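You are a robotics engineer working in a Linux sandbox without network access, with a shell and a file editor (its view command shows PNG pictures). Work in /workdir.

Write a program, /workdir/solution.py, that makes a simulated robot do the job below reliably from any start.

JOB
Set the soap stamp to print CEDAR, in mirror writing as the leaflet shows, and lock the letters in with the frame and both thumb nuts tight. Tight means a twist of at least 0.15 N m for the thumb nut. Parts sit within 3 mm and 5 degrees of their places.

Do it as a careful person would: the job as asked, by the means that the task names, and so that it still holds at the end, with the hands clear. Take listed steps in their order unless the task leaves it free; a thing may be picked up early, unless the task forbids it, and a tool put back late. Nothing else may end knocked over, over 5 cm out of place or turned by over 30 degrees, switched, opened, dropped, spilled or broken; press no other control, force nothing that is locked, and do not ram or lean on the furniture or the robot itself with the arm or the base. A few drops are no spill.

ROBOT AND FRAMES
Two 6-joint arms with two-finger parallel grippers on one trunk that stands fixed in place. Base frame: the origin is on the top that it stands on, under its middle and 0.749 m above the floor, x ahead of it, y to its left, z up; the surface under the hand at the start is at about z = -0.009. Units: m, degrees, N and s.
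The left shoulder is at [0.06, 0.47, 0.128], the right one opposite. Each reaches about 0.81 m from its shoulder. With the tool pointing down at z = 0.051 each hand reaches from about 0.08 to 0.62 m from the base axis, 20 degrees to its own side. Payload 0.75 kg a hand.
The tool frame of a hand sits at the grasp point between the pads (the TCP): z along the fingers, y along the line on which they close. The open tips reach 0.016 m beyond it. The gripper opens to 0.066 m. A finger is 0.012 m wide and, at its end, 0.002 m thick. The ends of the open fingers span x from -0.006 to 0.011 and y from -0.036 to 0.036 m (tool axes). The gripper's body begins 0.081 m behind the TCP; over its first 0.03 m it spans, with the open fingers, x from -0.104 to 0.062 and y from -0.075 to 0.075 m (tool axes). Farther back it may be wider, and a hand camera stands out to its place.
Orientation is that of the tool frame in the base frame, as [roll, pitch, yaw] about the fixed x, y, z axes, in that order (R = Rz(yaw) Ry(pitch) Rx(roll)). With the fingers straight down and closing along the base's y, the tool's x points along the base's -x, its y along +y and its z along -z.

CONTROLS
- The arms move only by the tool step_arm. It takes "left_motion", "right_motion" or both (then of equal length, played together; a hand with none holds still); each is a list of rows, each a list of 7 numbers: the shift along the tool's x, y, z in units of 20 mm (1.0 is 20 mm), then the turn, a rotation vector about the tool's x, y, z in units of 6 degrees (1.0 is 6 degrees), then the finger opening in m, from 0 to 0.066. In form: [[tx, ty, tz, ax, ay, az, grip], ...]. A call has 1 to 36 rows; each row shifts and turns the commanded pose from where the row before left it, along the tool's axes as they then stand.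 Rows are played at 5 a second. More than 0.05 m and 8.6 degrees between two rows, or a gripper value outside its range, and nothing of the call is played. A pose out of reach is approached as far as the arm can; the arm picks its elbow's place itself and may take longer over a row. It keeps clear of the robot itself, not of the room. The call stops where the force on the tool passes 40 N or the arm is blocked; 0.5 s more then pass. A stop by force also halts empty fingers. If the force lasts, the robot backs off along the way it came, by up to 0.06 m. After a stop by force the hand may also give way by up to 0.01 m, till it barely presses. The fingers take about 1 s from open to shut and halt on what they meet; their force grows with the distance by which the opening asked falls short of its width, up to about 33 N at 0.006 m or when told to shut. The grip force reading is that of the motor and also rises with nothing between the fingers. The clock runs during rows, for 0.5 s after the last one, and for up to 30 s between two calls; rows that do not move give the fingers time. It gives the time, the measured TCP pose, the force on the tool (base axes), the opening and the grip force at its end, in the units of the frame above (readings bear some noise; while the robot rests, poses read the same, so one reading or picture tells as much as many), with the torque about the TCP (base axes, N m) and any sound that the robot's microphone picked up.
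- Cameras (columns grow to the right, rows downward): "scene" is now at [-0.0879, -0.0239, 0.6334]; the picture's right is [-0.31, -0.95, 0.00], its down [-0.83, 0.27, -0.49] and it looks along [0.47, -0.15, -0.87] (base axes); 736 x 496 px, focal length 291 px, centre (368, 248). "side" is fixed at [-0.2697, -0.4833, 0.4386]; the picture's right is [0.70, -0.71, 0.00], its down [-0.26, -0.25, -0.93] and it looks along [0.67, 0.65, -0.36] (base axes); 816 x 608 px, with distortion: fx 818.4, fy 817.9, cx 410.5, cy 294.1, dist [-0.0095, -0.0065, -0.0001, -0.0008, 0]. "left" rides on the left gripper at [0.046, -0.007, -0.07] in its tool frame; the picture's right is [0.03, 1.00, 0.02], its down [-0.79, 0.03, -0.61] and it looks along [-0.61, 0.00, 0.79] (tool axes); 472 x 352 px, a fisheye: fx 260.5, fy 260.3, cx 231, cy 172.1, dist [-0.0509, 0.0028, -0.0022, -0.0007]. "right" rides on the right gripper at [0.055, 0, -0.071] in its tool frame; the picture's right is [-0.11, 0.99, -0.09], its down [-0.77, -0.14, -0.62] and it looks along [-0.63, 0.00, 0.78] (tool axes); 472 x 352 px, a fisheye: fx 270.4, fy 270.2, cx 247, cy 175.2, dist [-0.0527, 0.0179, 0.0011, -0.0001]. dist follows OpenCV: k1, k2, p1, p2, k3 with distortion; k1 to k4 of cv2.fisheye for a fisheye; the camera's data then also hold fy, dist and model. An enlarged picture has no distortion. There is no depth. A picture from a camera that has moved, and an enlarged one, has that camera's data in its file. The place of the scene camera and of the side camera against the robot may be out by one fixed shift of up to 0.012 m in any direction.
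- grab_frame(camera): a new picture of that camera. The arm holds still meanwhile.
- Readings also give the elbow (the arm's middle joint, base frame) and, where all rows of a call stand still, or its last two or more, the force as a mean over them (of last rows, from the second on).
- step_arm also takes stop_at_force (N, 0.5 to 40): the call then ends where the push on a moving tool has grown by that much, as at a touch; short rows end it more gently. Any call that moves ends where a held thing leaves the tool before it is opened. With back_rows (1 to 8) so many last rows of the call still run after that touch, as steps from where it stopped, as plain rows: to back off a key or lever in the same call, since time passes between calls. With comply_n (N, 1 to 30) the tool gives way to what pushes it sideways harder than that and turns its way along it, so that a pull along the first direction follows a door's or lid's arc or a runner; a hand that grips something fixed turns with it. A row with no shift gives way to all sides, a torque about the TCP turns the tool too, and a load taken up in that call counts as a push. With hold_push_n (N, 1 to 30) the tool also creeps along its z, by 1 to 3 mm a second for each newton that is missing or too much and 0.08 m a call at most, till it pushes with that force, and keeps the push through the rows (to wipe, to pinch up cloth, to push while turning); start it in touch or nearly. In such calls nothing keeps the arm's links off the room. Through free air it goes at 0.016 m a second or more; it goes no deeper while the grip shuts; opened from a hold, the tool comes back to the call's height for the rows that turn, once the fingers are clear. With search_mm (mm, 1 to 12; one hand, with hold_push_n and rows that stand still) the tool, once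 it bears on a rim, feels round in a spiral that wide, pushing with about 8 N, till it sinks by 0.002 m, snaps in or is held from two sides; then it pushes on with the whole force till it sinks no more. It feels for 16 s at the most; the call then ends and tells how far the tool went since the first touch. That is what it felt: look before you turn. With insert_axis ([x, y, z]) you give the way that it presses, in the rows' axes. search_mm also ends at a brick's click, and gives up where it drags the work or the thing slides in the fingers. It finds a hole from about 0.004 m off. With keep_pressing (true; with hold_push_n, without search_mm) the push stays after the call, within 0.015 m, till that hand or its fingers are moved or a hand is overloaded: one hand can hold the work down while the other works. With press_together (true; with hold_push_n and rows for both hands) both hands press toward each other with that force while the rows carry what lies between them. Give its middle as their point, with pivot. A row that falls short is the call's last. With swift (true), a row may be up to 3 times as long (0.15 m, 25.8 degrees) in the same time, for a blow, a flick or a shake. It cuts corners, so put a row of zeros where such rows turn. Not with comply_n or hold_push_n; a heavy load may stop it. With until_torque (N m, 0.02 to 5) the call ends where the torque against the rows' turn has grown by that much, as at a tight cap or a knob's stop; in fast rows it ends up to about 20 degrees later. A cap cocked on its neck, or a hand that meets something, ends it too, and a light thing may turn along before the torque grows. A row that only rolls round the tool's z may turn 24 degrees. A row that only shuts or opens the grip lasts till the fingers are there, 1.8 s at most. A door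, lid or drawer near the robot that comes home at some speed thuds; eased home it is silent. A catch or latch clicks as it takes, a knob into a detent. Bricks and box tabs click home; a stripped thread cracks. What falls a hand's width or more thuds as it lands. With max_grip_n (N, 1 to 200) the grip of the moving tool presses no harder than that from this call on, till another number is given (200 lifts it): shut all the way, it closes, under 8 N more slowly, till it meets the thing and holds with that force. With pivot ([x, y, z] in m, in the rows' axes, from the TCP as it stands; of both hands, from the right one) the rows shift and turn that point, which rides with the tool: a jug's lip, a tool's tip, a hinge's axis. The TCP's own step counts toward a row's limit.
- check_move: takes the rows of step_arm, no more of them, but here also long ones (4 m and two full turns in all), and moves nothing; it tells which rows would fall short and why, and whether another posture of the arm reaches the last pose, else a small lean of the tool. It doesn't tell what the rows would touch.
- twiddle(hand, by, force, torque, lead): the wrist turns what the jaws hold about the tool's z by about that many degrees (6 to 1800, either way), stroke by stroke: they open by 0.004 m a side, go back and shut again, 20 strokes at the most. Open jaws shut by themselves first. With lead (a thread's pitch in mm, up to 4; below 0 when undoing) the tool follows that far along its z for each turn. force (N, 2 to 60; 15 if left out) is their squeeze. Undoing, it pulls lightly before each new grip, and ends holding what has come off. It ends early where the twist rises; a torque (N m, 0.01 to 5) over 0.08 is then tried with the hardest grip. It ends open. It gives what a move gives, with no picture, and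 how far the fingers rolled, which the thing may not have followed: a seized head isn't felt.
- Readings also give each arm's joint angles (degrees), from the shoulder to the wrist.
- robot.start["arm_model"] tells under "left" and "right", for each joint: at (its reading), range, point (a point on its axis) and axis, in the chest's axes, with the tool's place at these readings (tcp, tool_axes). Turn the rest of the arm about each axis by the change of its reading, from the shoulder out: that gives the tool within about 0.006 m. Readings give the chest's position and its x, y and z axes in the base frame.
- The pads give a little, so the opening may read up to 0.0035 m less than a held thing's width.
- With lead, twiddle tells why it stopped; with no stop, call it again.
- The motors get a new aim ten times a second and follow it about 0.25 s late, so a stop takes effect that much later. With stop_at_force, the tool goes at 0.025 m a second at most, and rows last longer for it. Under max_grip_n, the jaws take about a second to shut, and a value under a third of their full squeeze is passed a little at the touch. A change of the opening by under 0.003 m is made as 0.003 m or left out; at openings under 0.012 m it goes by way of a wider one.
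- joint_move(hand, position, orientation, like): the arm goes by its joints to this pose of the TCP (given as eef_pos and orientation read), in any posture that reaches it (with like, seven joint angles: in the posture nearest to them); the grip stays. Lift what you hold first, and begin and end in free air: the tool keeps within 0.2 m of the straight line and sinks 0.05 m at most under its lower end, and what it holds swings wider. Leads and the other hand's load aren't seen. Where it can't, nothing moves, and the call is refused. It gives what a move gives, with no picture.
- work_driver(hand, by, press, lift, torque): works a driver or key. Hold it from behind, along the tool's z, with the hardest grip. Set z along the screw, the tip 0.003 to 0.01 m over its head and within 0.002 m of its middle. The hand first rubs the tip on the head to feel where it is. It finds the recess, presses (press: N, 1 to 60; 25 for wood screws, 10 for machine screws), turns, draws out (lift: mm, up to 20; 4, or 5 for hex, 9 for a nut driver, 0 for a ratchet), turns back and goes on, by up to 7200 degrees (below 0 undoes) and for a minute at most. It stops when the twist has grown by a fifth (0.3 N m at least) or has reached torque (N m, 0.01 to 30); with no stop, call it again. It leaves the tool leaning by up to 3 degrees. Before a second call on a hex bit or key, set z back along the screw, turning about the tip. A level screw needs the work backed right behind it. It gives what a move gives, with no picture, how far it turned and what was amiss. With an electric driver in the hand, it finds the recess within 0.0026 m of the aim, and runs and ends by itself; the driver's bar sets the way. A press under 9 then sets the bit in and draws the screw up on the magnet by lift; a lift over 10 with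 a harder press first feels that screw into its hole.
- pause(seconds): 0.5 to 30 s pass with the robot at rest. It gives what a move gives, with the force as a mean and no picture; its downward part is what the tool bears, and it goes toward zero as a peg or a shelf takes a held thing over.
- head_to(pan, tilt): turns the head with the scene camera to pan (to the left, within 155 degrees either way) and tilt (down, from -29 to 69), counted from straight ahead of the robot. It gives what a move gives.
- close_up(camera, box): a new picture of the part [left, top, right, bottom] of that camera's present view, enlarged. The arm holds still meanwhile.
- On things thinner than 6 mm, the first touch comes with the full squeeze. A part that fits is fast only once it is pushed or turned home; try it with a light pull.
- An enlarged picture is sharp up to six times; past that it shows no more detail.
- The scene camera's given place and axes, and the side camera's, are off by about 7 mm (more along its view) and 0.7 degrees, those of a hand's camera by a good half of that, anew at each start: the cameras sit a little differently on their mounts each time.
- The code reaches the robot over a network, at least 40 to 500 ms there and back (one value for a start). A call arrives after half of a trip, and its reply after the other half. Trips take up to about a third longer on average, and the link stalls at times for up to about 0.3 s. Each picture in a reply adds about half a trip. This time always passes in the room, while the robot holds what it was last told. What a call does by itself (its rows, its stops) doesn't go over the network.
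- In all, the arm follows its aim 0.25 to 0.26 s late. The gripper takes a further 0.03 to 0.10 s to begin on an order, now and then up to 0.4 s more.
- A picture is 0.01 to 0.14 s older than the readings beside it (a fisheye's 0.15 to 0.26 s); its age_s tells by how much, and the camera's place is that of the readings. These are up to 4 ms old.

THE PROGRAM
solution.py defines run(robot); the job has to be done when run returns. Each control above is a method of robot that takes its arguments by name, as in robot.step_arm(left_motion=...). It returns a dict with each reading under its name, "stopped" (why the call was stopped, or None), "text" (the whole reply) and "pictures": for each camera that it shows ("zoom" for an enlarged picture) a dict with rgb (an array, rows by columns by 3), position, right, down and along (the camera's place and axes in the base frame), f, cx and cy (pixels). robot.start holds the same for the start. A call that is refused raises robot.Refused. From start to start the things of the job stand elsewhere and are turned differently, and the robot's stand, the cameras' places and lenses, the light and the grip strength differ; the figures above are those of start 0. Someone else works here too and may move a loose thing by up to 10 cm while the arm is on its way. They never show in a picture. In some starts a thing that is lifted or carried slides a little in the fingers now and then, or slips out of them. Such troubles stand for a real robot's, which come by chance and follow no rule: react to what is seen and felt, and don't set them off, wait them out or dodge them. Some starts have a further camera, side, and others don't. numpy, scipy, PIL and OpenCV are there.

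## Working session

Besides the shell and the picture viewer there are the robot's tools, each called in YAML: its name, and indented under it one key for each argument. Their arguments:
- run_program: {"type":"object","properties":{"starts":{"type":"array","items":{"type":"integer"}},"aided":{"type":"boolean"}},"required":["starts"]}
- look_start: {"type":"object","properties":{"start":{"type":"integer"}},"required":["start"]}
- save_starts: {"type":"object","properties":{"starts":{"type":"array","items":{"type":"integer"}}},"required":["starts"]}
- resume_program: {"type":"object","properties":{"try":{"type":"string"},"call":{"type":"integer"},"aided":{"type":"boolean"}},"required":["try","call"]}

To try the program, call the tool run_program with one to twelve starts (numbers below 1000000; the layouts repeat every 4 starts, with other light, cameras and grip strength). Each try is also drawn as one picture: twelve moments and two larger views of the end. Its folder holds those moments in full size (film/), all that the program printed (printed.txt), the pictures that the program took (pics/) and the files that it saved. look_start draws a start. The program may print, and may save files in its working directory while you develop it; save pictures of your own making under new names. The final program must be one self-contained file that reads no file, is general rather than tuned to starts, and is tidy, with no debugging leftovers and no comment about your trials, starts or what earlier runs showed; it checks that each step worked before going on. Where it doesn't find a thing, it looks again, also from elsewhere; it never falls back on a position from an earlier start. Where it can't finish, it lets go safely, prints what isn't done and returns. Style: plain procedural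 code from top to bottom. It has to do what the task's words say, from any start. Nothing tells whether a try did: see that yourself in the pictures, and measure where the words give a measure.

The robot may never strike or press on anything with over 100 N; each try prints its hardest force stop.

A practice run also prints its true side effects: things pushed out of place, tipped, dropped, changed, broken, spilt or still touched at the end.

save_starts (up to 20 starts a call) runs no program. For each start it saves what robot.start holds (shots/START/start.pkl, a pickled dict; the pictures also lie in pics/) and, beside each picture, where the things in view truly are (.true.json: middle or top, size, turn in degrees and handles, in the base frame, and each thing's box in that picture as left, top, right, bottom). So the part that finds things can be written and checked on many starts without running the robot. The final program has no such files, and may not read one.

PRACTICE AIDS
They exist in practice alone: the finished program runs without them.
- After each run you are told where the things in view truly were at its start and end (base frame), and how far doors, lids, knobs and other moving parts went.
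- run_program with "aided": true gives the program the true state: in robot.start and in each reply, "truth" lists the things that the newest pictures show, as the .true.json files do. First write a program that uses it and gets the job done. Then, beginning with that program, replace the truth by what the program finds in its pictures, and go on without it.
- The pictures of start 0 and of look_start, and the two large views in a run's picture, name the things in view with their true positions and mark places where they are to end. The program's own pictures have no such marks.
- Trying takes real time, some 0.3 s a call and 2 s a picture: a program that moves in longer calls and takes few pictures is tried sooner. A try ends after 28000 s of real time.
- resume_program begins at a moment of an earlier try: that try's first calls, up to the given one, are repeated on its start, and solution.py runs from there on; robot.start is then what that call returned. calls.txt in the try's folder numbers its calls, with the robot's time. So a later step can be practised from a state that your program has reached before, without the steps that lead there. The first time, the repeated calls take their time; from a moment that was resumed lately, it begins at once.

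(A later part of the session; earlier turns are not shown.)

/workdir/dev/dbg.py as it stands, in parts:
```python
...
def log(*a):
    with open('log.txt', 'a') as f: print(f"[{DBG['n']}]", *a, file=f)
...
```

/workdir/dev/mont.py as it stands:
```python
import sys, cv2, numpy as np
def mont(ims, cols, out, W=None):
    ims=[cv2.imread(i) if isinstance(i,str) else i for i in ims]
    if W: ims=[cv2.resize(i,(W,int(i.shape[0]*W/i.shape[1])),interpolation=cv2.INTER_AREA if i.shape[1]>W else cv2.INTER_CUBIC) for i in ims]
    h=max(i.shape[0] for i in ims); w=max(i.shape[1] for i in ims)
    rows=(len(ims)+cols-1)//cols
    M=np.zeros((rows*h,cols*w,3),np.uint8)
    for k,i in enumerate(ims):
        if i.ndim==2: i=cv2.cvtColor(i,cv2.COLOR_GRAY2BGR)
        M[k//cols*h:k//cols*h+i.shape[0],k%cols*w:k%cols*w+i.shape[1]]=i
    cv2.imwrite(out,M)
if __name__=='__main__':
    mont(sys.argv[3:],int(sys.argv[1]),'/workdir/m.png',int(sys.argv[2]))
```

View /workdir/m.png

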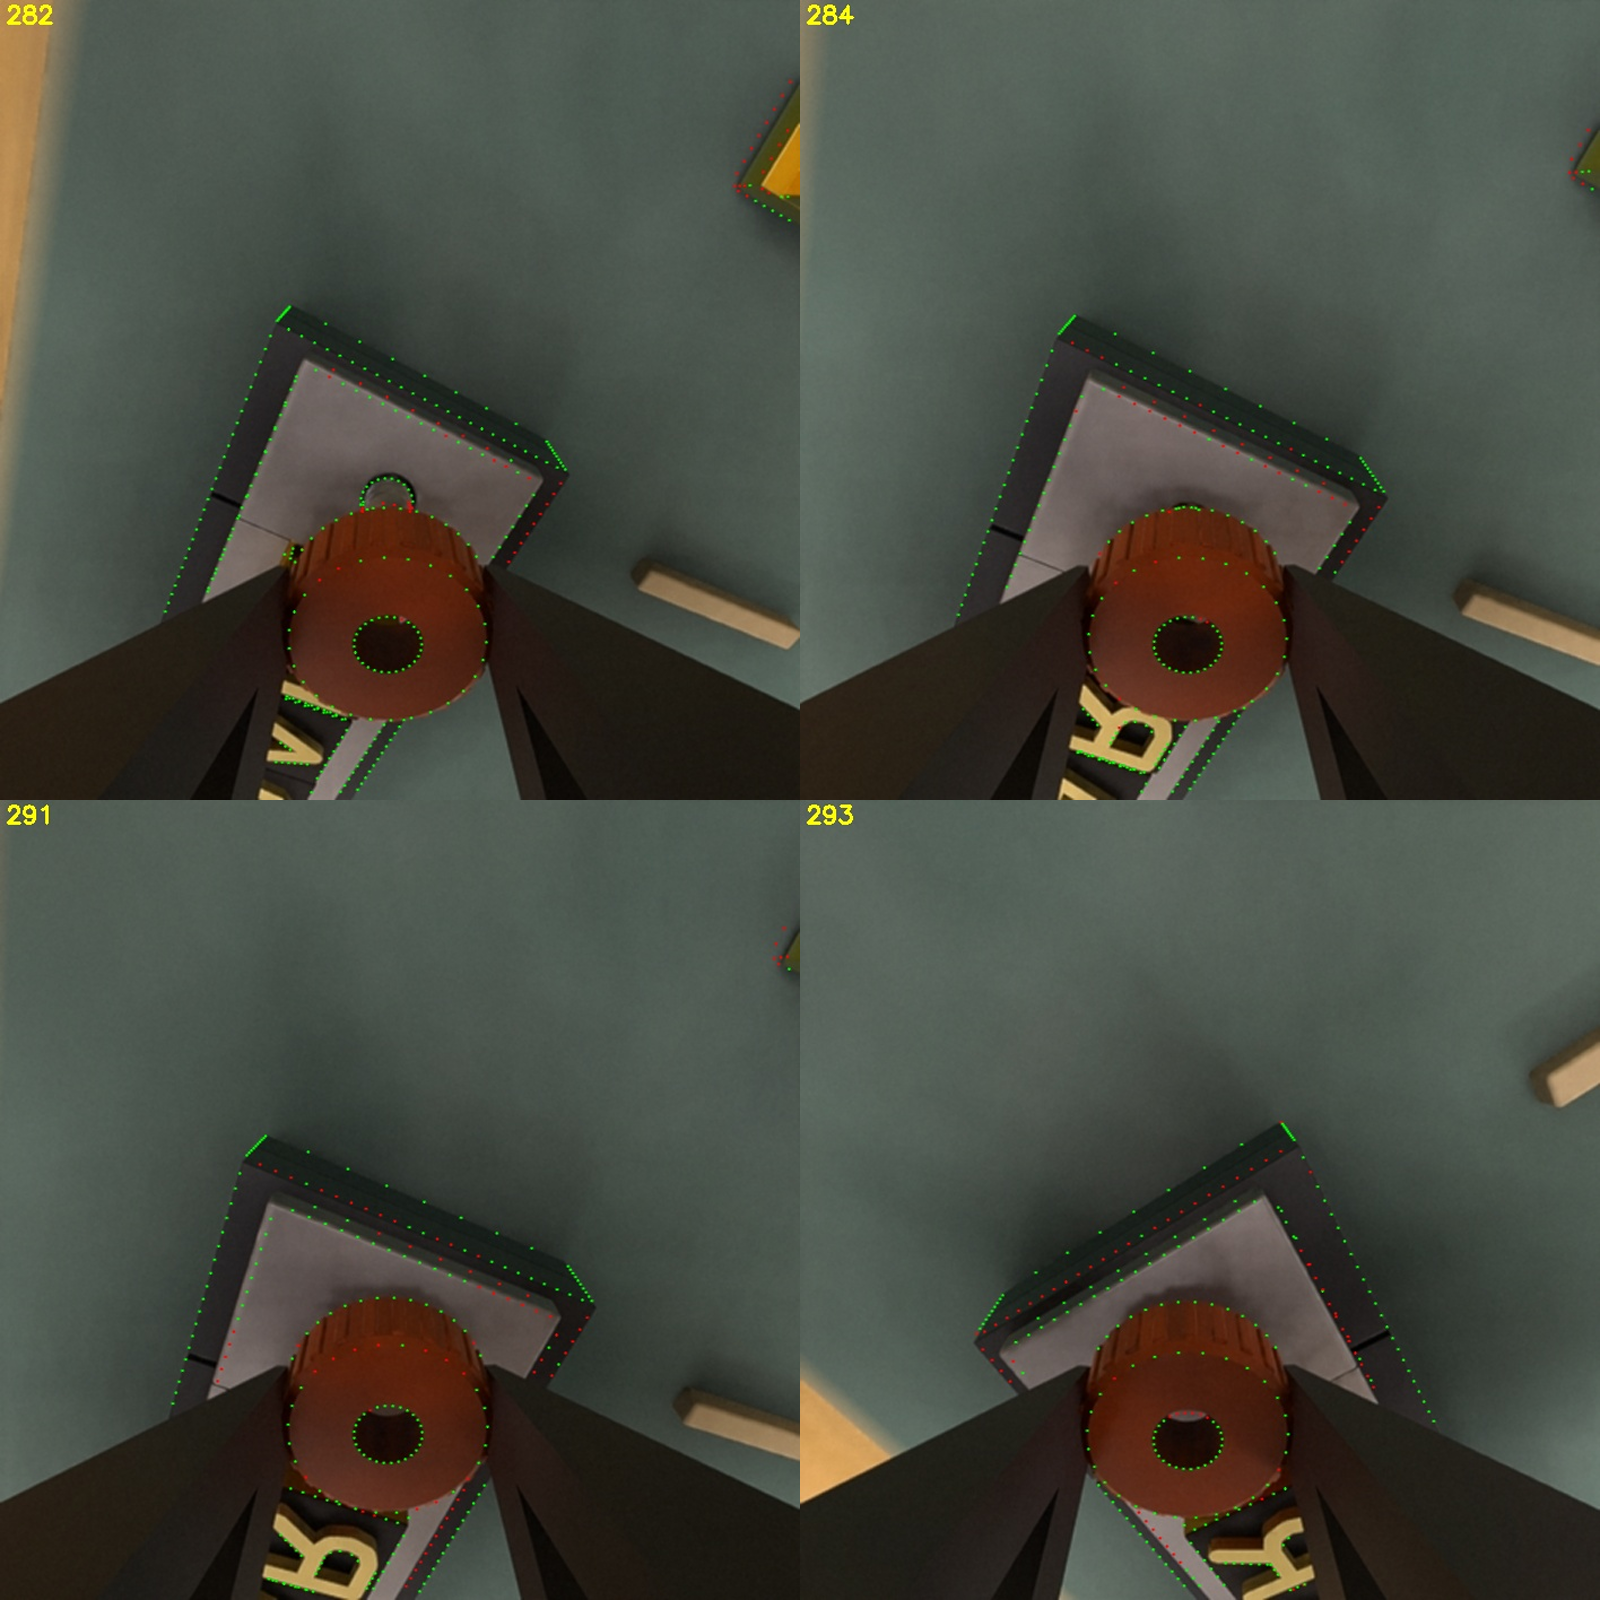

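```bash
cd /workdir && grep "refit frame" runs/021_start11/log.txt; for s in 10 12 13 14 15; do echo == $s; grep "refit frame" runs/021_start$s/log.txt | head -5; done; python dev/mont.py 2 800 runs/021_start11/v0264.jpg runs/021_start11/v0364.jpg
```

```text
[264]    refit frame 0.89 [ 0.23  0.06 24.03 -0.13]
[364]    refit frame 1.0 [-0.68 -0.62 24.03  0.28]
[366]    refit frame 1.0 [-0.69 -0.58 24.03  0.29]
[497]    refit frame 0.9 [ 0.88 -0.38 24.03  0.13]
[499]    refit frame 0.91 [ 0.45 -0.33 24.03  0.17]
== 10
[292]    refit frame 0.82 [ 0.47  0.08 24.06  0.01]
== 12
[326]    refit frame 0.9 [-0.17 -0.21 23.84  0.03]
[377]    refit frame 0.41 [-0.17 -0.21 23.84  0.03]
[379]    refit frame 0.38 [-0.17 -0.21 23.84  0.03]
[390]    refit frame 0.41 [-0.17 -0.21 23.84  0.03]
[392]    refit frame 0.41 [-0.17 -0.21 23.84  0.03]
== 13
[230]    refit frame 0.81 [ 0.98  0.36 20.86  0.04]
[405]    refit frame 0.73 [ 0.63  1.09 20.86 -0.46]
[407]    refit frame 0.7 [ 0.63  1.06 20.86 -0.44]
[422]    refit frame 0.88 [ 0.31  0.62 20.86 -0.28]
[438]    refit frame 0.7 [ 0.68  1.06 20.86 -0.46]
== 14
[254]    refit frame 0.87 [ 0.61  0.48 23.88 -0.09]
== 15
[274]    refit frame 0.91 [ 0.36  0.7  24.03  0.07]
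```

View /workdir/m.png

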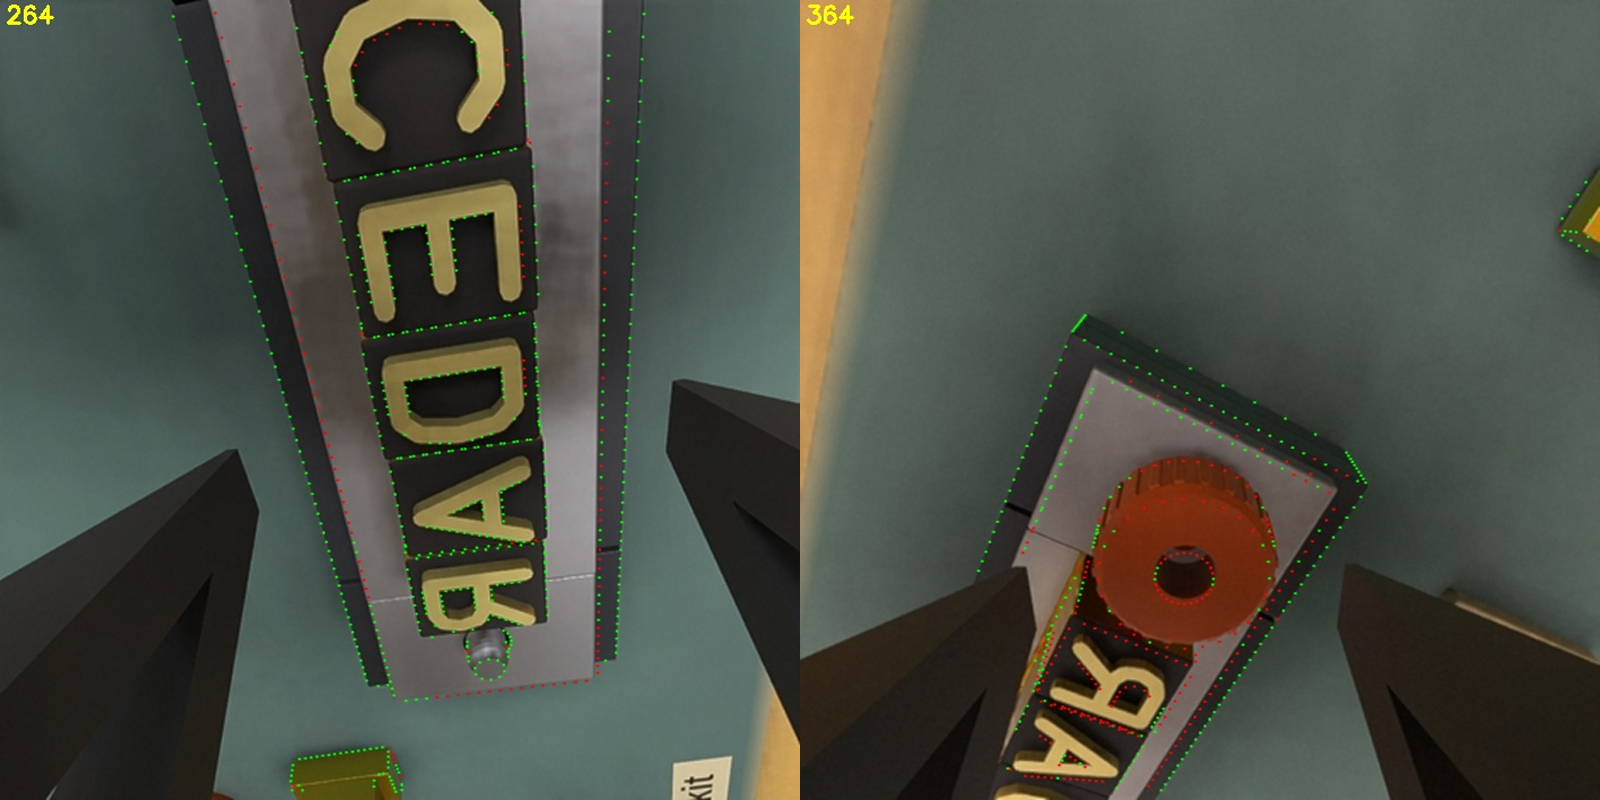

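```bash
cd /workdir && cat > dev/lg.sh <<'E'
#!/bin/bash
# lg.sh run from to [exclude]
awk -F'[][]' -v a=$2 -v b=$3 '$2>=a && $2<=b' runs/$1/log.txt | grep -v -E "turn_joints setback|move setback|settle setback${4:+|$4}" | sed "s/droop.*//; s/the commanded pose is now the measured one//g; s/\['stopped.*//; s/  */ /g" | cut -c1-190
E
chmod +x dev/lg.sh; dev/lg.sh 021_start12 60 135 "move|refit" | head -90
```

```text
[60] look holder 0.95 trim [-0.68 -0.98 -1.06 0.18 -0.3 0.07]
[60] DONE C True 29
[65] CHECKPOINT 65 125
[65] PLAN E left lean 0 from [361.06 212.77 0. ] -96 to [268.16 8.96 13.09] 73
[67] sight E 0.94 [361.37 212.99 0.24 -0.24 0.1 83.63]
[69] sight E 0.97 [362.32 213.03 0.3 -0.25 0.04 83.64]
[78] settle 8 calls 0.76 [-0.32 -0.84 0.32 -0.08 -0. 0.12]
[79] fingers 0 gap 22.7 21.9
[84] grip True [ 1.71 0.22 -0.6 0.18 -0.27 0.06]
[84] look holder 0.91 trim [-1.17 -0.08 1.34 -0.12 0.16 0.04] held 0.98 [17.1 -0.89 56.1 0.17 0.17 0.23]
[86] settle 1 calls 0.77 [-0.95 -1.07 0.52 -0.11 0.18 0.11]
[87] settle 0 calls 0.98 [ 1.3 0.75 0.29 -0.15 -0.09 -0.36]
[88] settle 0 calls 0.36 [ 0.18 0.48 -0.49 0.15 -0.26 -0.29]
[89] grip True [ 1.62 -0.09 -0.55 -0.32 -0.15 -0.11]
[89] look holder 0.95 trim [-2.21 -0.89 1.16 0.07 -0.1 -0. ] held 0.9 [17.83 -0.39 28.16 -0.16 0.12 -0.5 ]
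[94] settle 5 calls 0.43 [ 0.49 0.36 4.93 0.4 -0.11 -0.1 ]
[97] sink 3 1.14 [16.39 0.32 20.55 0.06 0.32 -0.15] [-0.2, -0.5, 2.6]
[98] grip True [ 1.03 -0.33 -0.53 -0.72 0.97 0.17]
[98] look holder 0.95 trim [-2.38 -0.95 1.41 0.04 -0.18 0.01] held 0.84 [15.92 -0.01 20.82 -0.24 1.42 0.14]
[104] settle 6 calls 0.74 [ 0.87 0.18 3.2 0.24 -0.45 0.06]
[107] sink 3 3.13 [20.97 0.59 16.22 0.24 -0.61 0.14] [-4.9, 9.8, 3.5]
[107] do_step setback E does not go down in the pocket
[115] CHECKPOINT 115 204
[117] grip True [ 1.08 -0.24 -0.34 -0.59 0.66 0.22]
[119] sink 1 0.39 [-192.22 22.2 0.39 -0.86 -0.03 -43.34] [-5.8, 5.4, 1.6]
[120] fingers 32.7 gap 32.8 0.1
[128] CHECKPOINT 128 226
[128] PLAN E left lean 0 from [348.67 203.84 0. ] 29 to [268.27 8.73 13.09] 73
[130] sight E 0.96 [ 348.98 204.33 0.59 0.06 0. -150.67]
[132] sight E 0.97 [ 349.96 204.19 0.33 0.3 0.01 -150.26]
[134] settle 1 calls 0.36 [-0.09 0.18 -0.22 -0.32 -0.08 0.13]
[135] fingers 0 gap 22.7 22.0
```

```bash
cd /workdir && sed -n 290,293p runs/021_start11/calls.txt | cut -c1-300; ls runs/021_start11/pics | sed -n 1,8p; ls runs/021_start11/pics | wc -l; ls runs/021_start11/pics | grep -E "^(28[0-9]|29[0-3])"; cat dev/off.py; dev/lg.sh 021_start12 320 400 "move|refit [CEDAR]" | head -70
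```

```text
290 515.2 s step_arm
291 515.5 s close_up
292 518.6 s step_arm
293 518.9 s close_up
000_left.json
000_left.png
000_right.json
000_right.png
000_scene.json
000_scene.png
000_side.json
000_side.png
306
287_zoom.json
287_zoom.png
289_zoom.json
289_zoom.png
import glob, json, time, pickle, sys
from PIL import Image
for f in sorted(glob.glob('/workdir/src/*.py')): exec(compile(open(f).read(), f, 'exec'))
np.set_printoptions(precision=2, suppress=True, linewidth=200)
def load(p):
    d = json.load(open(p.replace('.png', '.json'))); d['rgb'] = np.array(Image.open(p).convert('RGB')); return d
build_shapes()
[320] grip True [ 1.63 0.04 -0.24 0.37 -0.66 0.01]
[320] LOWER True [ 0.54 0.63 -4.09 0.52 -0.52 0.19] [-40.03 -10.2 40.84 9.83]
[321] settle 1 calls 0.95 [-0.1 -0.34 -1.42 -0.1 0.02 0.16]
[322] fingers 56.1 gap 55.8 0.1
[326] look holder 0.97 trim [-1.7 0.04 1.52 -0.13 -0.06 -0.04]
[326] refit frame 0.9 [-0.17 -0.21 23.84 0.03]
[326] DONE frame True 35
[331] refit holder 0.97 [-0. 0. 0. -0.]
[331] CHECKPOINT 331 534
[331] PLAN nut 1 left lean 0 from [407.35 153.99 0. ] 40 to [292.16 88.12 37.81] 100
[333] sight nut 1 0.81 [409.07 154.45 1.95 -0.09 0.09 40. ]
[335] sight nut 1 0.9 [410.07 155. 2.1 -0.12 0.24 40. ]
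[337] settle 1 calls 0.81 [ 0.06 -0.25 -1.13 0.1 -0.05 -0.12]
[338] fingers 0 gap 26.3 15.6
[343] grip True [-0.59 0. -0.26 0.44 0.39 2.22]
[343] look holder 0.94 trim [-0.74 -0.4 0.47 -0.05 0.2 -0.18] held 0.89 [-61.7 1.31 60. 0.16 -0.92 28.37]
[345] grip True [-0.38 0.07 0.4 0.36 0.22 4.58]
[345] look holder 0.95 trim [-1.37 -0.27 0.77 -0.08 0.07 -0.31] held 0.82 [-62.95 1.02 45.66 0.42 -0.24 29.29]
[348] settle 3 calls 0.53 [-0.5 -0.26 4.73 -0.44 0.34 0.23]
[351] sink 3 0.72 [-64.04 0.23 38.03 0.26 0.15 27.14] [1.5, -1.2, 8.0]
[352] grip True [-0.29 0.28 0.35 1.45 0.16 4.9 ]
[352] look holder 0.98 trim [-1.63 -0.43 0.97 0.07 -0.04 -0.26] held 0.79 [-63.89 -0.18 38.18 -0.73 0.15 27.52]
[353] roll 54.0 0.14 0.1 25.9
[354] grip True [-0.27 0.42 0.99 1.59 2.15 7.7 ]
[354] look holder 0.97 trim [-2.32 0.13 1.26 -0.07 -0.57 -0.15] held 0.87 [-64.37 -0.47 38.89 -1.36 -0.76 -23.2 ]
[357] grip True [-0.69 0.2 0.29 1.25 2.74 8.67]
[357] look holder 0.95 trim [ 0.31 -1.21 0.86 0.08 -0.08 -0.98] held 0.89 [-63.91 -0.17 38.23 -0.41 0.08 26.35]
[366] step_arm stopped in row 3 (left hand): the force on the tool passed its limit at 40 N (the readings are from after the stop); ['stops so far: 1, the hardest at 40 N', 'stopped in row 3
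[366] do_step setback the left arm was stopped: stopped in row 3 (left hand): the force on the tool passed its limit at 40 N (the readings are from after the stop); 
[367] step_arm None ['stops so far: 1, the hardest at 40 N']
[368] step_arm None ['stops so far: 1, the hardest at 40 N']
[369] step_arm stopped in row 4 (left hand): the held thing left the tool; ['stops so far: 1, the hardest at 40 N', 'stopped in row 4 (left hand): the held thing left the tool; ']
[369] clear_hands setback the left arm was stopped: stopped in row 4 (left hand): the held thing left the tool; 
[370] step_arm None ['stops so far: 1, the hardest at 40 N']
[370] clear_hands setback nut 1 is no longer in the fingers
[371] step_arm None ['stops so far: 1, the hardest at 40 N']
[375] refit holder 0.88 [ 0. -0. 0. -0.]
[375] CHECKPOINT 375 637
[375] PLAN nut 1 left lean 0 from [283.96 91.52 38.23] 63 to [284.15 91.56 38.23] 104
[376] step_arm None ['stops so far: 1, the hardest at 40 N']
[377] look holder 0.9 trim [-0.22 4.07 8.28 -0.01 -0.12 -0.04]
[377] refit frame 0.41 [-0.17 -0.21 23.84 0.03]
[377] refit nut 1 0.59 [-63.99 0. 38.23 27. ]
[378] step_arm None ['stops so far: 1, the hardest at 40 N']
[379] look holder 0.9 trim [-0.16 4.07 7.03 -0.05 0.08 -0.24]
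[379] refit frame 0.38 [-0.17 -0.21 23.84 0.03]
[379] refit nut 1 0.49 [-63.99 0. 38.23 27. ]
[380] step_arm None ['stops so far: 1, the hardest at 40 N']
[381] look setback holder is not where it was
[381] nut_gap setback holder is not where it was
[381] do_step setback holder is not where it was
[382] step_arm None ['stops so far: 1, the hardest at 40 N']
[383] step_arm None ['stops so far: 1, the hardest at 40 N']
[384] step_arm None ['stops so far: 1, the hardest at 40 N']
[388] refit holder 0.97 [0. 0. 0. 0.]
[388] CHECKPOINT 388 654
[388] PLAN nut 1 left lean 0 from [284.16 91.55 38.23] 64 to [284.16 91.55 38.23] 104
[389] step_arm None ['stops so far: 1, the hardest at 40 N']
[390] look holder 0.82 trim [-0.55 4. 7.92 0.08 -0.32 -0.05]
[390] refit frame 0.41 [-0.17 -0.21 23.84 0.03]
[390] refit nut 1 0.47 [-63.99 -0. 38.23 27. ]
[391] step_arm None ['stops so far: 1, the hardest at 40 N']
[392] look holder 0.9 trim [-0.5 3.97 6.92 -0.06 -0.22 -0.11]
[392] refit frame 0.41 [-0.17 -0.21 23.84 0.03]
[392] refit nut 1 0.49 [-63.99 -0. 38.23 27. ]
[393] step_arm None ['stops so far: 1, the hardest at 40 N']
[394] look setback holder is not where it was
[394] nut_gap setback holder is not where it was
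[394] do_step setback holder is not where it was
[395] step_arm None ['stops so far: 1, the hardest at 40 N']
```

```bash
cd /workdir && python dev/mont.py 3 600 runs/021_start12/v0352.jpg runs/021_start12/v0354.jpg runs/021_start12/v0357.jpg runs/021_start12/v0377.jpg runs/021_start12/v0379.jpg runs/021_start12/v0381.jpg; grep -E "look holder|PLAN|do_step" runs/021_start12/log.txt | awk -F'[][]' '$2>400' | sed 's/  */ /g' | cut -c1-110 | head -40
```

```text
[401] PLAN nut 1 left lean 0 from [284.16 91.55 38.23] 64 to [284.16 91.55 38.23] 104
[403] look holder 0.89 trim [ 0.14 4.1 8.6 0.02 0.24 -0.02]
[405] look holder 0.89 trim [-0.09 3.77 7.26 -0.14 0.26 -0.18]
[407] do_step setback holder is not where it was
[414] PLAN nut 1 left lean 0 from [284.16 91.55 38.23] 64 to [284.16 91.55 38.23] 104
[416] look holder 0.91 trim [-0.05 4.36 8.18 0.02 0.34 0.04]
[418] look holder 0.89 trim [-0.04 4.13 7.12 -0.17 0.39 -0.26]
[420] do_step setback holder is not where it was
[427] PLAN nut 1 left lean 0 from [284.16 91.55 38.23] 64 to [284.16 91.55 38.23] 104
[429] look holder 0.9 trim [ 0.19 4.37 8.14 -0.33 0.24 -0.21]
[431] look holder 0.88 trim [-0.1 4.27 7.54 -0.4 0.28 -0.29]
[433] do_step setback holder is not where it was
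[440] PLAN nut 1 left lean 0 from [284.16 91.55 38.23] 64 to [284.16 91.55 38.23] 104
[442] look holder 0.89 trim [0.16 4.09 8.25 0.14 0.26 0.01]
[444] look holder 0.88 trim [-0.05 3.81 7.32 -0.09 0.37 -0.2 ]
[446] do_step setback holder is not where it was
[453] PLAN nut 1 left lean 0 from [284.16 91.55 38.23] 64 to [284.16 91.55 38.23] 104
[455] look holder 0.88 trim [-0.04 3.85 8.19 0.09 0.04 -0.01]
[457] look holder 0.87 trim [-0.36 3.91 7.02 -0.12 0.23 -0.25]
[459] look holder 0.69 trim [-0.35 3.87 6.88 -0.11 0.39 -0.29]
[459] do_step setback nut 1 is not seen on its stud
[466] PLAN nut 1 left lean 0 from [284.15 91.53 38.23] 64 to [284.15 91.53 38.23] 104
[468] look holder 0.92 trim [ 0.34 3.99 8.25 -0.09 0.35 -0.14]
[470] look holder 0.87 trim [-0.13 3.82 7.12 -0.12 0.49 -0.18]
[472] do_step setback holder is not where it was
[479] PLAN nut 1 left lean 0 from [284.16 91.55 38.23] 64 to [284.16 91.55 38.23] 104
[481] look holder 0.87 trim [-0.19 4.12 8.1 -0.2 -0.09 -0.13]
[483] look holder 0.91 trim [ 0.34 3.41 8.5 -0.35 -0.07 -0.15]
[485] do_step setback holder is not where it was
[492] PLAN nut 1 left lean 0 from [284.16 91.54 38.23] 64 to [284.16 91.54 38.23] 104
[494] look holder 0.91 trim [-0.21 4.07 8.1 0.23 0.02 0.09]
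[496] look holder 0.9 trim [-0.01 3.75 7.19 0.09 0.16 -0.1 ]
[498] do_step setback holder is not where it was
[505] PLAN nut 1 left lean 0 from [284.16 91.55 38.23] 64 to [284.16 91.55 38.23] 104
[507] look holder 0.83 trim [ 0.18 2.88 0.99 -0. 0.39 -0.25]
[511] look holder 0.92 trim [ 0.09 3.25 1.66 -0.35 0.63 -0.48]
[514] look holder 0.92 trim [-0.38 3.51 1.16 -0.57 0.65 -1.42]
[518] look holder 0.9 trim [-0.11 3.2 1.23 -0.6 0.7 -1.23]
[521] look holder 0.93 trim [ 0.13 3.52 1.23 -0.7 0.75 -0.62]
[524] look holder 0.93 trim [-0.51 3.54 1.38 -0.72 0.87 -0.58]
```

View /workdir/m.png

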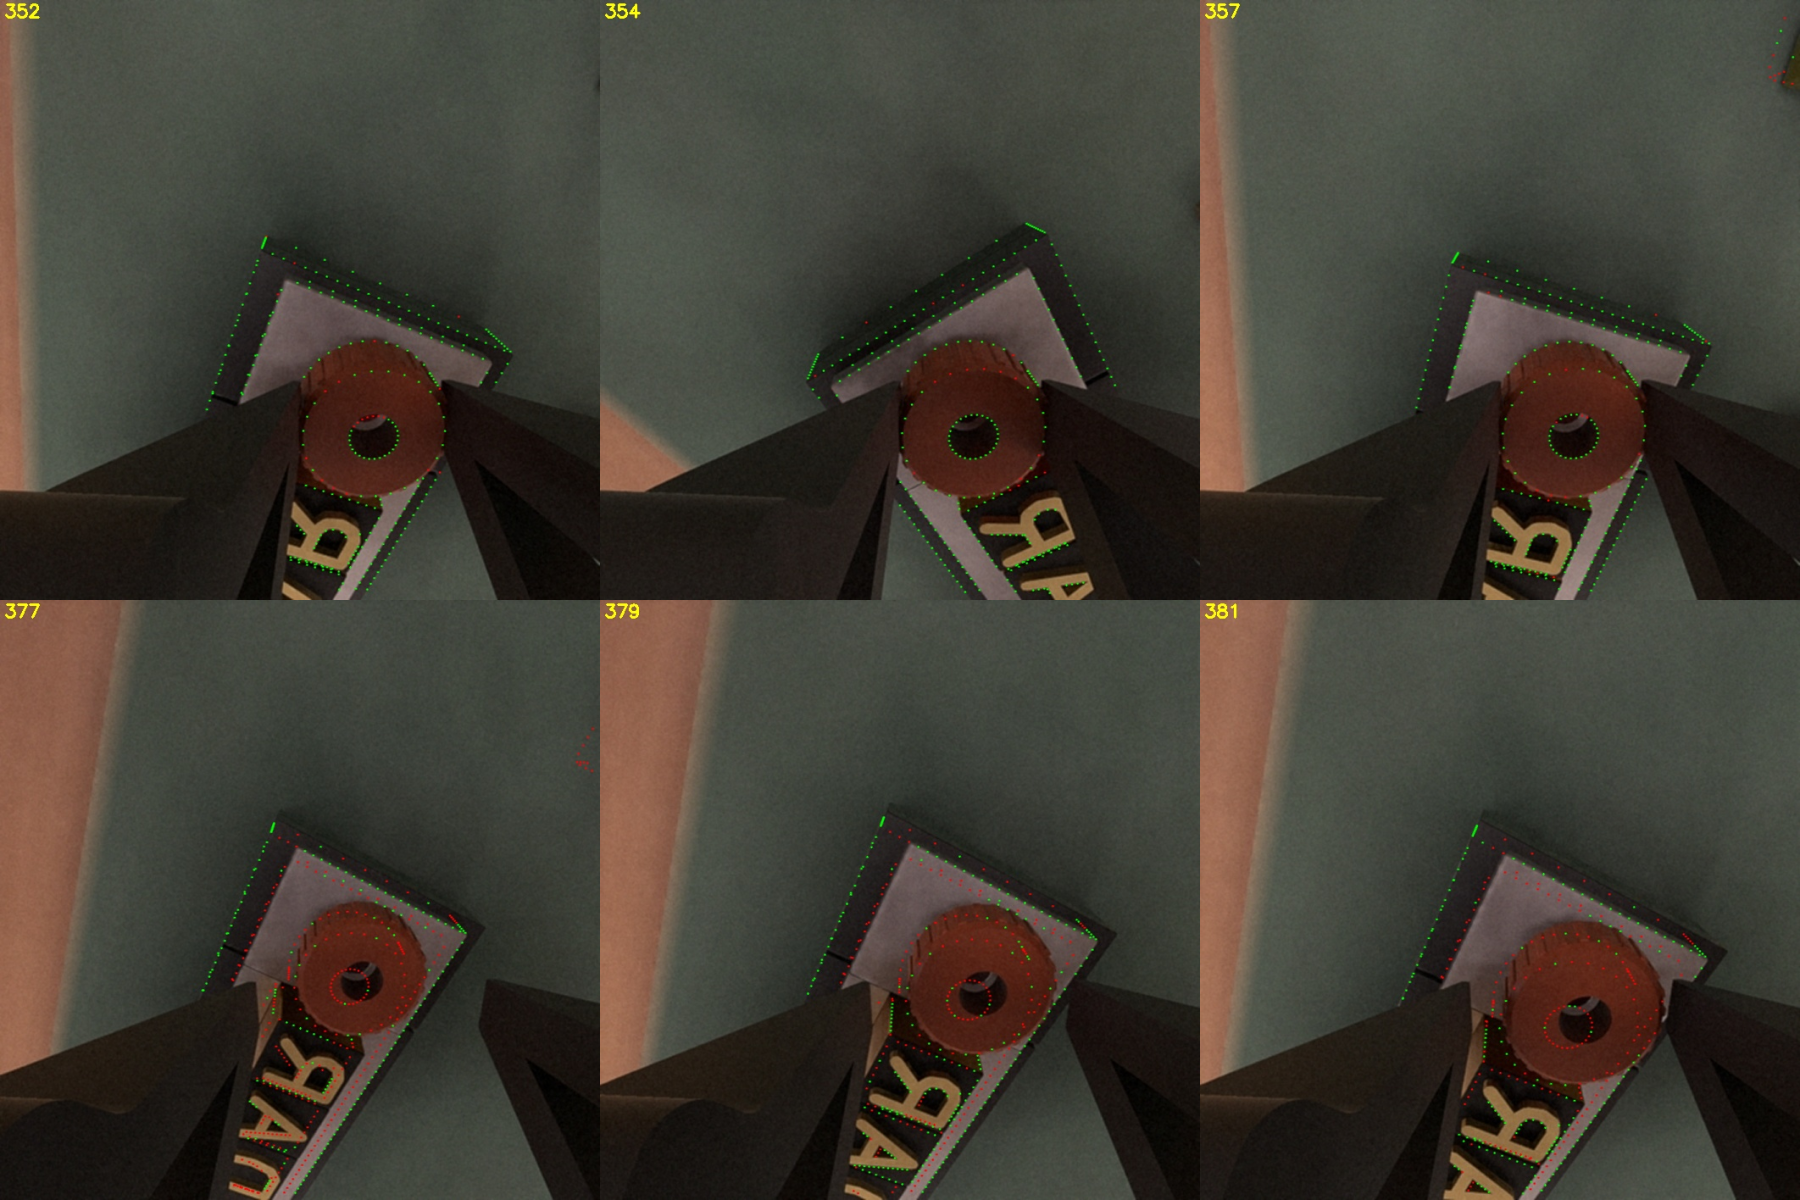

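```bash
cd /workdir && grep -n "do_step setback" runs/021_start14/log.txt | cut -c1-60; dev/lg.sh 021_start14 385 425 "refit|step_arm None" | head -50; echo; dev/lg.sh 021_start13 225 420 "move|refit [CEDAR]|step_arm None|grip True|settle|roll" | grep -v -E "look holder [0-9.]+ trim[^h]*$" | head -60
```

```text
281:[279] do_step setback the right arm was stopped: stopped
[385] settle 5 calls 0.76 [-0.69 0.75 0.46 -0.01 0.14 -0.31]
[387] look holder 0.88 trim [ 0.77 1.17 -1.9 -0.6 -0.29 0.57]
[387] NUT gap 3.96 0.87 [64.4 0.09 33.75] hand [-1.97 1.6 1.61 0.13 0.39 -0.16]
[391] settle 4 calls 1.26 [-0.01 1. -0.94 -0.19 -0.23 -0.08]
[393] look holder 0.88 trim [ 0.3 0.55 -2.03 -0.76 -0.23 -0.45]
[393] NUT gap 3.06 0.87 [64.3 0.09 32.85] hand [-1.88 1.05 1.45 -0. 0.45 -1.38]
[397] settle 4 calls 0.9 [-0.7 0.91 0.67 -0.01 0.21 -0.04]
[399] look holder 0.89 trim [ 0.44 1.11 -2.33 -0.65 -0.23 -0.16]
[399] NUT gap 2.2 0.89 [64.2 0.01 32. ] hand [-2.9 2.29 1.81 0.26 0.76 -0.31]
[403] settle 4 calls 1.03 [ 0.04 0.91 -0.14 -0.04 0.11 -0.13]
[405] look holder 0.88 trim [ 0.67 1.43 -1.95 -0.55 -0.31 -0.38]
[405] NUT gap 1.72 0.86 [64.29 0.05 31.52] hand [-1.66 2.05 1.38 0.36 0.31 -0.86]
[407] settle 2 calls 0.58 [-0.17 0.22 -0.88 -0.29 -0.09 -0.19]
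[409] look holder 0.88 trim [ 0.64 1.3 -1.96 -0.66 -0.27 0.31]
[409] NUT gap 0.88 0.86 [64.22 -0.08 30.67] hand [-1.62 1.04 -1.62 -0.31 0.36 -0.07]
[410] settle 1 calls 0.94 [-0.52 0.25 -1.4 -0.44 0.17 0.24]
[412] look holder 0.86 trim [ 0.73 1.78 -1.94 -0.6 -0.29 -0.33]
[412] NUT gap 0.5 0.85 [64.31 -0.05 30.29] hand [ 0.47 -0.41 0.71 -0.26 0.06 -0.94]
[412] settle 0 calls 0.6 [ 0.47 -0.41 0.71 -0.26 0.06 -0.94]
[414] look holder 0.88 trim [ 0.53 1.51 -2.58 -0.63 -0.25 -0.08]
[414] NUT gap 0.27 0.89 [64.19 0.04 30.06] hand [ 1.27 -0.37 1.81 -0.27 0.08 -0.89]
[419] settle 5 calls 1.08 [-0.39 0.95 -0.14 -0.27 -0.01 -0.45]
[421] look holder 0.83 trim [ 0.99 1.59 -1.99 -0.73 -0.3 0.19]
[421] NUT gap 0.14 0.84 [64.12 -0.05 29.93] hand [ 0.83 -1.56 0.64 -1.02 -0.34 -0.52]
[422] settle 1 calls 0.79 [-0.19 0. -1.19 -0.46 -0.01 -0.51]
[423] fingers 0 gap 25.8 16.2
[424] roll 6 0.27 -2.03 25.8
[425] roll 3 0.31 -2.44 26.2

[225] LOWER True [ 1.33 0.65 -3.16 -0.02 -0.47 0.09] [-39.31 -10.09 40.24 10.05]
[227] fingers 49.8 gap 49.8 0.1
[230] refit frame 0.81 [ 0.98 0.36 20.86 0.04]
[230] DONE frame True 31
[234] refit holder 0.97 [ 0. 0. 0. -0.]
[234] CHECKPOINT 234 384
[234] PLAN nut 1 left lean 0 from [337.2 273.98 0. ] 40 to [245.6 175.87 33.09] 108
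[236] sight nut 1 0.88 [338.87 274.95 1.58 -0.1 0.03 40. ]
[238] sight nut 1 0.91 [339.09 274.98 1.38 -0.11 0.14 40. ]
[245] fingers 0 gap 22.8 15.0
[250] look holder 0.88 trim [ 0.3 -0.22 -0.52 -0.16 0.01 -0.04] held 0.94 [-56.77 -0.69 48.22 -1.01 0.29 25.92]
[252] look holder 0.9 trim [-0.04 -0.18 0.47 -0.12 0.13 -0.08] held 0.91 [-53.15 2.03 40. 0.22 -0.28 28.82]
[261] sink 3 1.05 [-55.45 0.52 33.64 -0.04 0.05 27.86] [-1.7, 2.7, 9.5]
[262] look holder 0.93 trim [-0.12 -0.38 -0.43 -0.14 0.07 -0.28] held 0.92 [-56.26 -0.27 32.87 -1.33 -0.55 28.11]
[264] look holder 0.91 trim [-0.81 -0.19 -0.35 -0.22 -0.53 -0.23] held 0.93 [-56.37 -0.05 32.7 1.31 -0.07 -26.61]
[265] fingers 34.5 gap 34.8 0.1
[266] NUT gap 6.81 0.92 [-56.44 -0.07 32.84] hand [ -0.71 1.18 -3.54 -0.52 -0.68 -54.19]
[270] NUT gap 5.99 0.95 [-56.3 -0.16 32.02] hand [-0.24 0.22 -2.07 0.23 -0.13 -4.52]
[276] NUT gap 5.31 0.99 [-56.23 -0.05 31.34] hand [-0.83 -0.1 -0.25 -0.07 0.24 2.72]
[284] NUT gap 5.01 0.95 [-56.38 -0.13 31.04] hand [-1.17 -0.16 -0.2 -0.35 0.28 -3.09]
[287] NUT gap 4.46 0.92 [-56.39 -0.1 30.49] hand [ 1.08 -0.27 0.35 -0.23 -0.26 0.51]
[293] NUT gap 4.01 0.94 [-56.43 -0.15 30.04] hand [ 1.54 0.13 0.8 0.11 -0.31 -0.84]
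[296] NUT gap 3.5 0.94 [-56.44 -0.18 29.53] hand [-0.56 0.28 -1.56 0.11 -0.08 -0.08]
[302] NUT gap 2.78 0.93 [-56.26 -0.04 28.81] hand [-2.08 0.23 3.11 -0.25 0.71 -0.4 ]
[305] NUT gap 2.32 0.97 [-56.32 -0.07 28.35] hand [ 1.32 0.05 -1.37 0.14 -0.6 -1.11]
[311] NUT gap 1.78 0.92 [-56.3 -0.05 27.81] hand [ 1.58 0.11 -1.06 0.32 -0.61 0.62]
[315] NUT gap 1.32 0.94 [-56.36 -0.07 27.35] hand [ 2.35 -0.24 -1.99 0.44 -1.03 0.61]
[318] NUT gap 0.88 0.94 [-56.38 -0.13 26.9 ] hand [-1.13 0.69 2.14 0.05 0.23 -0.37]
[322] NUT gap 0.43 0.89 [-56.42 -0.2 26.46] hand [ 0.16 -1.12 -0.19 0.04 -0.2 -1.27]
[325] NUT gap 0.09 0.87 [-56.29 -0.12 26.12] hand [-0.26 -0.01 0.07 0.02 -0.04 2.22]
[328] NUT gap 0.15 0.89 [-56.31 -0.03 26.18] hand [ 0.87 0.01 -0.2 0.09 -0.3 0.88]
[329] fingers 0 gap 23.0 16.8
[339] fingers 34.5 gap 34.7 0.1
[339] TWIST 19 False
[342] NUT gap 0.07 0.9 [-56.25 -0.05 26.1 ] hand [-0.76 0.02 1.46 -0.64 0.38 -3.22]
[345] fingers 0 gap 22.6 18.2
[349] fingers 34.5 gap 35.0 0.0
[349] TWIST 20 True
[350] NUT gap 0.33 0.86 [-56.41 -0.09 26.36] hand [ 0.66 -0.87 1.19 -0.25 0.14 -8.58]
[354] fingers 0 gap 22.6 19.7
[362] fingers 34.5 gap 34.3 0.0
[362] TWIST 21 True
[362] DONE nut 1 True 128
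[368] refit holder 0.97 [0. 0. 0. 0.]
[368] CHECKPOINT 368 786
[368] PLAN nut 2 left lean 0 from [389.7 4.26 0. ] 20 to [228.71 64.96 33.09] 108
[370] sight nut 2 0.9 [391.79 4.03 2.44 -0.02 0.15 20. ]
[372] sight nut 2 0.86 [392.42 4.13 2.11 -0.1 0.29 20. ]
[374] fingers 0 gap 23.2 14.8
[379] look holder 0.87 trim [ 0.21 0.67 -0.3 0.15 -0.06 0.22] held 0.93 [57.37 1.86 52.75 -0.29 -0.1 29.65]
[381] look holder 0.87 trim [ 0.04 0.66 0.37 0.09 -0.11 0.23] held 0.89 [57.28 1.73 40.71 -0.31 -0.16 28.78]
[387] sink 3 0.79 [56.69 0.43 33.38 -0.32 -0.06 27.45] [-5.1, 11.6, 6.4]
[388] look holder 0.87 trim [ 0.21 0.94 0.07 0.04 -0.04 0.39] held 0.91 [55.41 0.12 33.05 0.38 -0.56 28.15]
[391] look holder 0.87 trim [ 4.74 -0.78 -1.41 0.41 -0.17 2.37] held 0.86 [55.49 0.02 33. -0.27 -0.71 29.79]
[398] step_arm stopped in row 3 (left hand): the held thing left the tool; 
[398] sink setback the left arm was stopped: stopped in row 3 (left hand): the held thing left the tool; 
[398] do_step setback the left arm was stopped: stopped in row 3 (left hand): the held thing left the tool; 
[399] clear_hands setback nut 2 is no longer in the fingers
[403] refit holder 0.97 [0. 0. 0. 0.]
[403] CHECKPOINT 403 861
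```

```bash
cd /workdir && dev/lg.sh 021_start14 258 310 "refit|step_arm None" | head -50; dev/lg.sh 021_start13 403 620 "move|refit [CEDAR]|step_arm None|grip True|settle|roll|fingers|CHECK" | cut -c1-120 | grep -E "PLAN|setback|FIND|TWIST|NUT" | head -50
```

```text
[258] CHECKPOINT 258 413
[258] PLAN nut 1 right lean 0 from [387.34 -43.07 0. ] -40 to [245.13 16.49 37.87] -52
[259] move [-1.82 -1.28 -1.36 0.29 0.15 0.06] 
[260] sight nut 1 0.98 [389.21 -45.02 2.6 0.12 0.14 -40. ]
[261] move [ 0.84 0.83 -0.01 0.16 0.06 0.21] 
[262] sight nut 1 0.97 [389.8 -45.26 3.31 0.23 0.15 -40. ]
[263] move [ 1.39 1.4 0.33 -0.18 -0.29 0.18] 
[265] settle 2 calls 0.43 [-0.09 -0.19 -0.12 -0.36 0.09 -0.21]
[266] fingers 0 gap 26.2 16.5
[267] move [ 0.14 -3.23 -5.03 -1.09 -0.05 0.01] 
[268] move [ 0.31 -2.21 -1.46 -0.54 0.09 0.01] 
[269] move [-0.17 -0.83 -1.06 -0.22 -0.14 -0.02] 
[270] move [-3.93 -0.28 1.77 0.56 0.45 0.55] 
[271] grip True [-1.05 0.05 0.49 0.62 0.05 2.31]
[271] look holder 0.95 trim [ 0.23 1.16 -1.69 -0.46 0.13 -0.14] held 0.9 [58.82 -2.09 58.68 0.74 0.41 29.72]
[272] move [ 0.16 3.34 3.46 0.68 0.22 -0.33] 
[273] grip True [-1. -0.03 0.61 0.45 0.09 0.8 ]
[273] look holder 0.88 trim [-0.19 1.07 -1.48 -0.68 0.03 -0.03] held 0.89 [62.79 2.63 47.65 0.43 0.13 25.28]
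[278] settle 5 calls 0.79 [ 0.07 0.68 3.64 0.11 0.31 -0.37]
[279] step_arm stopped in row 5 (right hand): the force on the tool passed its limit at 40 N (the readings are from after the stop); ['stops so far: 1, the hardest at 40 N', 'stopped in row 
[279] sink setback the right arm was stopped: stopped in row 5 (right hand): the force on the tool passed its limit at 40 N (the readings are from after the stop); 
[279] do_step setback the right arm was stopped: stopped in row 5 (right hand): the force on the tool passed its limit at 40 N (the readings are from after the stop); 
[280] move [-0.89 2.46 9.13 0.73 0.36 -0.21] 
[281] move [-0.47 -0.02 2.71 0.07 0.3 0.03] 
[282] move [ 0.52 1.6 5.11 0.65 0.37 -0.08] 
[283] joint_move None ['stops so far: 1, the hardest at 40 N']
[285] CHECKPOINT 285 463
[286] move [ 0.18 0.4 -1.23 0.51 0.29 -0.21] 
[287] grip True [-1.12 0.08 -1.16 0.3 -0.63 1.71]
[288] move [ 0.2 2.35 1.04 0.26 -0.08 0.01] 
[291] sink 3 1.34 [118.9 1.39 1.34 -0.29 -0.28 48.27] [-3.4, -6.4, 8.8]
[292] fingers 36.2 gap 36.1 0.3
[293] move [ 0.95 -2.91 -2.2 -0.75 -0.25 0.1 ] 
[294] move [ 0.1 -0.89 -0.73 -0.21 -0.01 -0.26] 
[295] move [-0.02 -0.26 -0.19 -0.25 0.01 0.17] 
[296] move [ 1.03 -0.51 0.14 0.18 0.02 0.16] 
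[297] joint_move None ['stops so far: 1, the hardest at 40 N']
[299] CHECKPOINT 299 487
[299] PLAN nut 1 right lean 0 from [257.58 -36.28 0. ] -30 to [245.92 16.59 37.87] -51
[300] move [-2.47 1.55 0.42 0.54 0.26 -0.05] 
[301] sight nut 1 0.97 [258.09 -36.79 2.5 -0.01 0. -30.08]
[302] move [ 0.63 0.32 0.81 0.05 -0.35 0.08] 
[303] sight nut 1 0.97 [258.83 -36.82 3.02 -0.19 0.01 -30.08]
[304] move [ 0.65 0.56 0.46 0.53 -0.01 0.15] 
[306] settle 2 calls 0.91 [ 0.56 0.13 -0.61 0.21 -0.04 0.17]
[307] fingers 0 gap 26.2 16.3
[308] move [ 1.31 -1.54 -2.01 -0.67 0.15 -0.03] 
[309] move [ 0.99 -2.1 -0.71 -0.53 -0.12 -0.05] 
[310] move [-0.78 -0.47 1.02 0.22 0.21 0.04] 
[403] PLAN nut 2 left lean 0 from [225.29 65.3 33. ] 89 to [225.17 64.8 33. ] 106
[409] NUT gap 11.15 0.92 [53.11 0.35 37.18] hand [-5.35 1.05 0.56 0.08 0.46 0. ]
[412] look setback holder is not where it was
[412] nut_gap setback holder is not where it was
[412] do_step setback holder is not where it was
[418] PLAN nut 2 left lean 0 from [222.24 64.4 37.18] 66 to [224.86 65. 33.09] 106
[431] do_step setback the left arm was stopped: stopped in row 5 (left hand): the held thing left the tool; 
[436] PLAN nut 2 left lean 0 from [229.43 63.7 34.48] 84 to [229.49 63.75 34.48] 108
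[442] look setback holder is not where it was
[442] nut_gap setback holder is not where it was
[442] do_step setback holder is not where it was
[448] PLAN nut 2 left lean 0 from [229.48 63.73 34.48] 68 to [229.48 63.73 34.48] 108
[454] look setback holder is not where it was
[454] nut_gap setback holder is not where it was
[454] do_step setback holder is not where it was
[460] PLAN nut 2 left lean 0 from [229.48 63.71 34.48] 68 to [229.48 63.71 34.48] 108
[466] look setback holder is not where it was
[466] nut_gap setback holder is not where it was
[466] do_step setback holder is not where it was
[472] PLAN nut 2 left lean 0 from [229.49 63.72 34.48] 68 to [229.49 63.72 34.48] 108
[478] look setback holder is not where it was
[478] nut_gap setback holder is not where it was
[478] do_step setback holder is not where it was
[484] PLAN nut 2 left lean 0 from [229.48 63.72 34.48] 68 to [229.48 63.72 34.48] 108
[490] look setback holder is not where it was
[490] nut_gap setback holder is not where it was
[490] do_step setback holder is not where it was
[496] PLAN nut 2 left lean 0 from [229.48 63.72 34.48] 68 to [229.48 63.72 34.48] 108
[502] NUT gap 6.94 0.89 [55.75 -0.03 32.97] hand [-4.11 1.77 -0.03 -0.15 0.12 -0.23]
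[506] NUT gap 5.67 0.87 [55.85 0.35 31.7 ] hand [ 1.45 -0.08 -0.61 -0.39 -0.92 -2.83]
[509] NUT gap 5.93 0.92 [55.86 -0.04 31.96] hand [-1.41 0.41 1.05 -0.16 0.43 2.06]
[514] NUT gap 4.87 0.91 [55.84 0.18 30.9 ] hand [ 0.87 -0.7 0.22 -1.53 -0.19 -3.38]
[518] NUT gap 4.76 0.92 [55.8 0.41 30.78] hand [ 1.41 -1.03 0.43 0.75 0.23 2.04]
[521] NUT gap 4.24 0.94 [55.97 0.39 30.27] hand [-1.08 0.46 0.98 0.08 1.11 -1.97]
[523] NUT gap 4.53 0.93 [55.82 0.15 30.55] hand [-1.81 -0.18 1.08 0.3 1.71 -2.33]
[530] NUT gap 4.42 0.89 [56.14 0.07 30.44] hand [ 2.22 -0.89 0.97 0.13 0.13 -0.86]
[533] NUT gap 3.78 0.95 [56.24 0.05 29.81] hand [-0.74 0.96 -0.04 0.14 0.17 -0.12]
[536] NUT gap 4.17 0.87 [56.05 -0.06 30.2 ] hand [ 1.56 -0.57 -0.26 -0.24 -0.4 -0.03]
[538] do_step setback nut 2 does not come tight
[544] PLAN nut 2 left lean 0 from [228.18 64.21 30.2 ] 68 to [228.25 64.26 30.2 ] 108
[550] look setback holder is not where it was
[550] nut_gap setback holder is not where it was
[550] do_step setback holder is not where it was
[556] PLAN C left lean 0 from [232.78 89.28 11.45] 81 to [231.97 87.01 11.45] 81
[576] FIND holder True [558. 16.95 0. 0. 0. -89.34]
[583] FIND frame False [558.76 16.85 20.86 0. 0. 90.55]
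[592] FIND frame False [558.76 16.85 20.86 0. 0. 90.55]
[601] FIND frame False [558.76 16.85 20.86 0. 0. 90.55]
[601] FIND frame False [558.76 16.85 20.86 0. 0. 90.55]
[601] FIND frame False [558.76 16.85 20.86 0. 0. 90.55]
```

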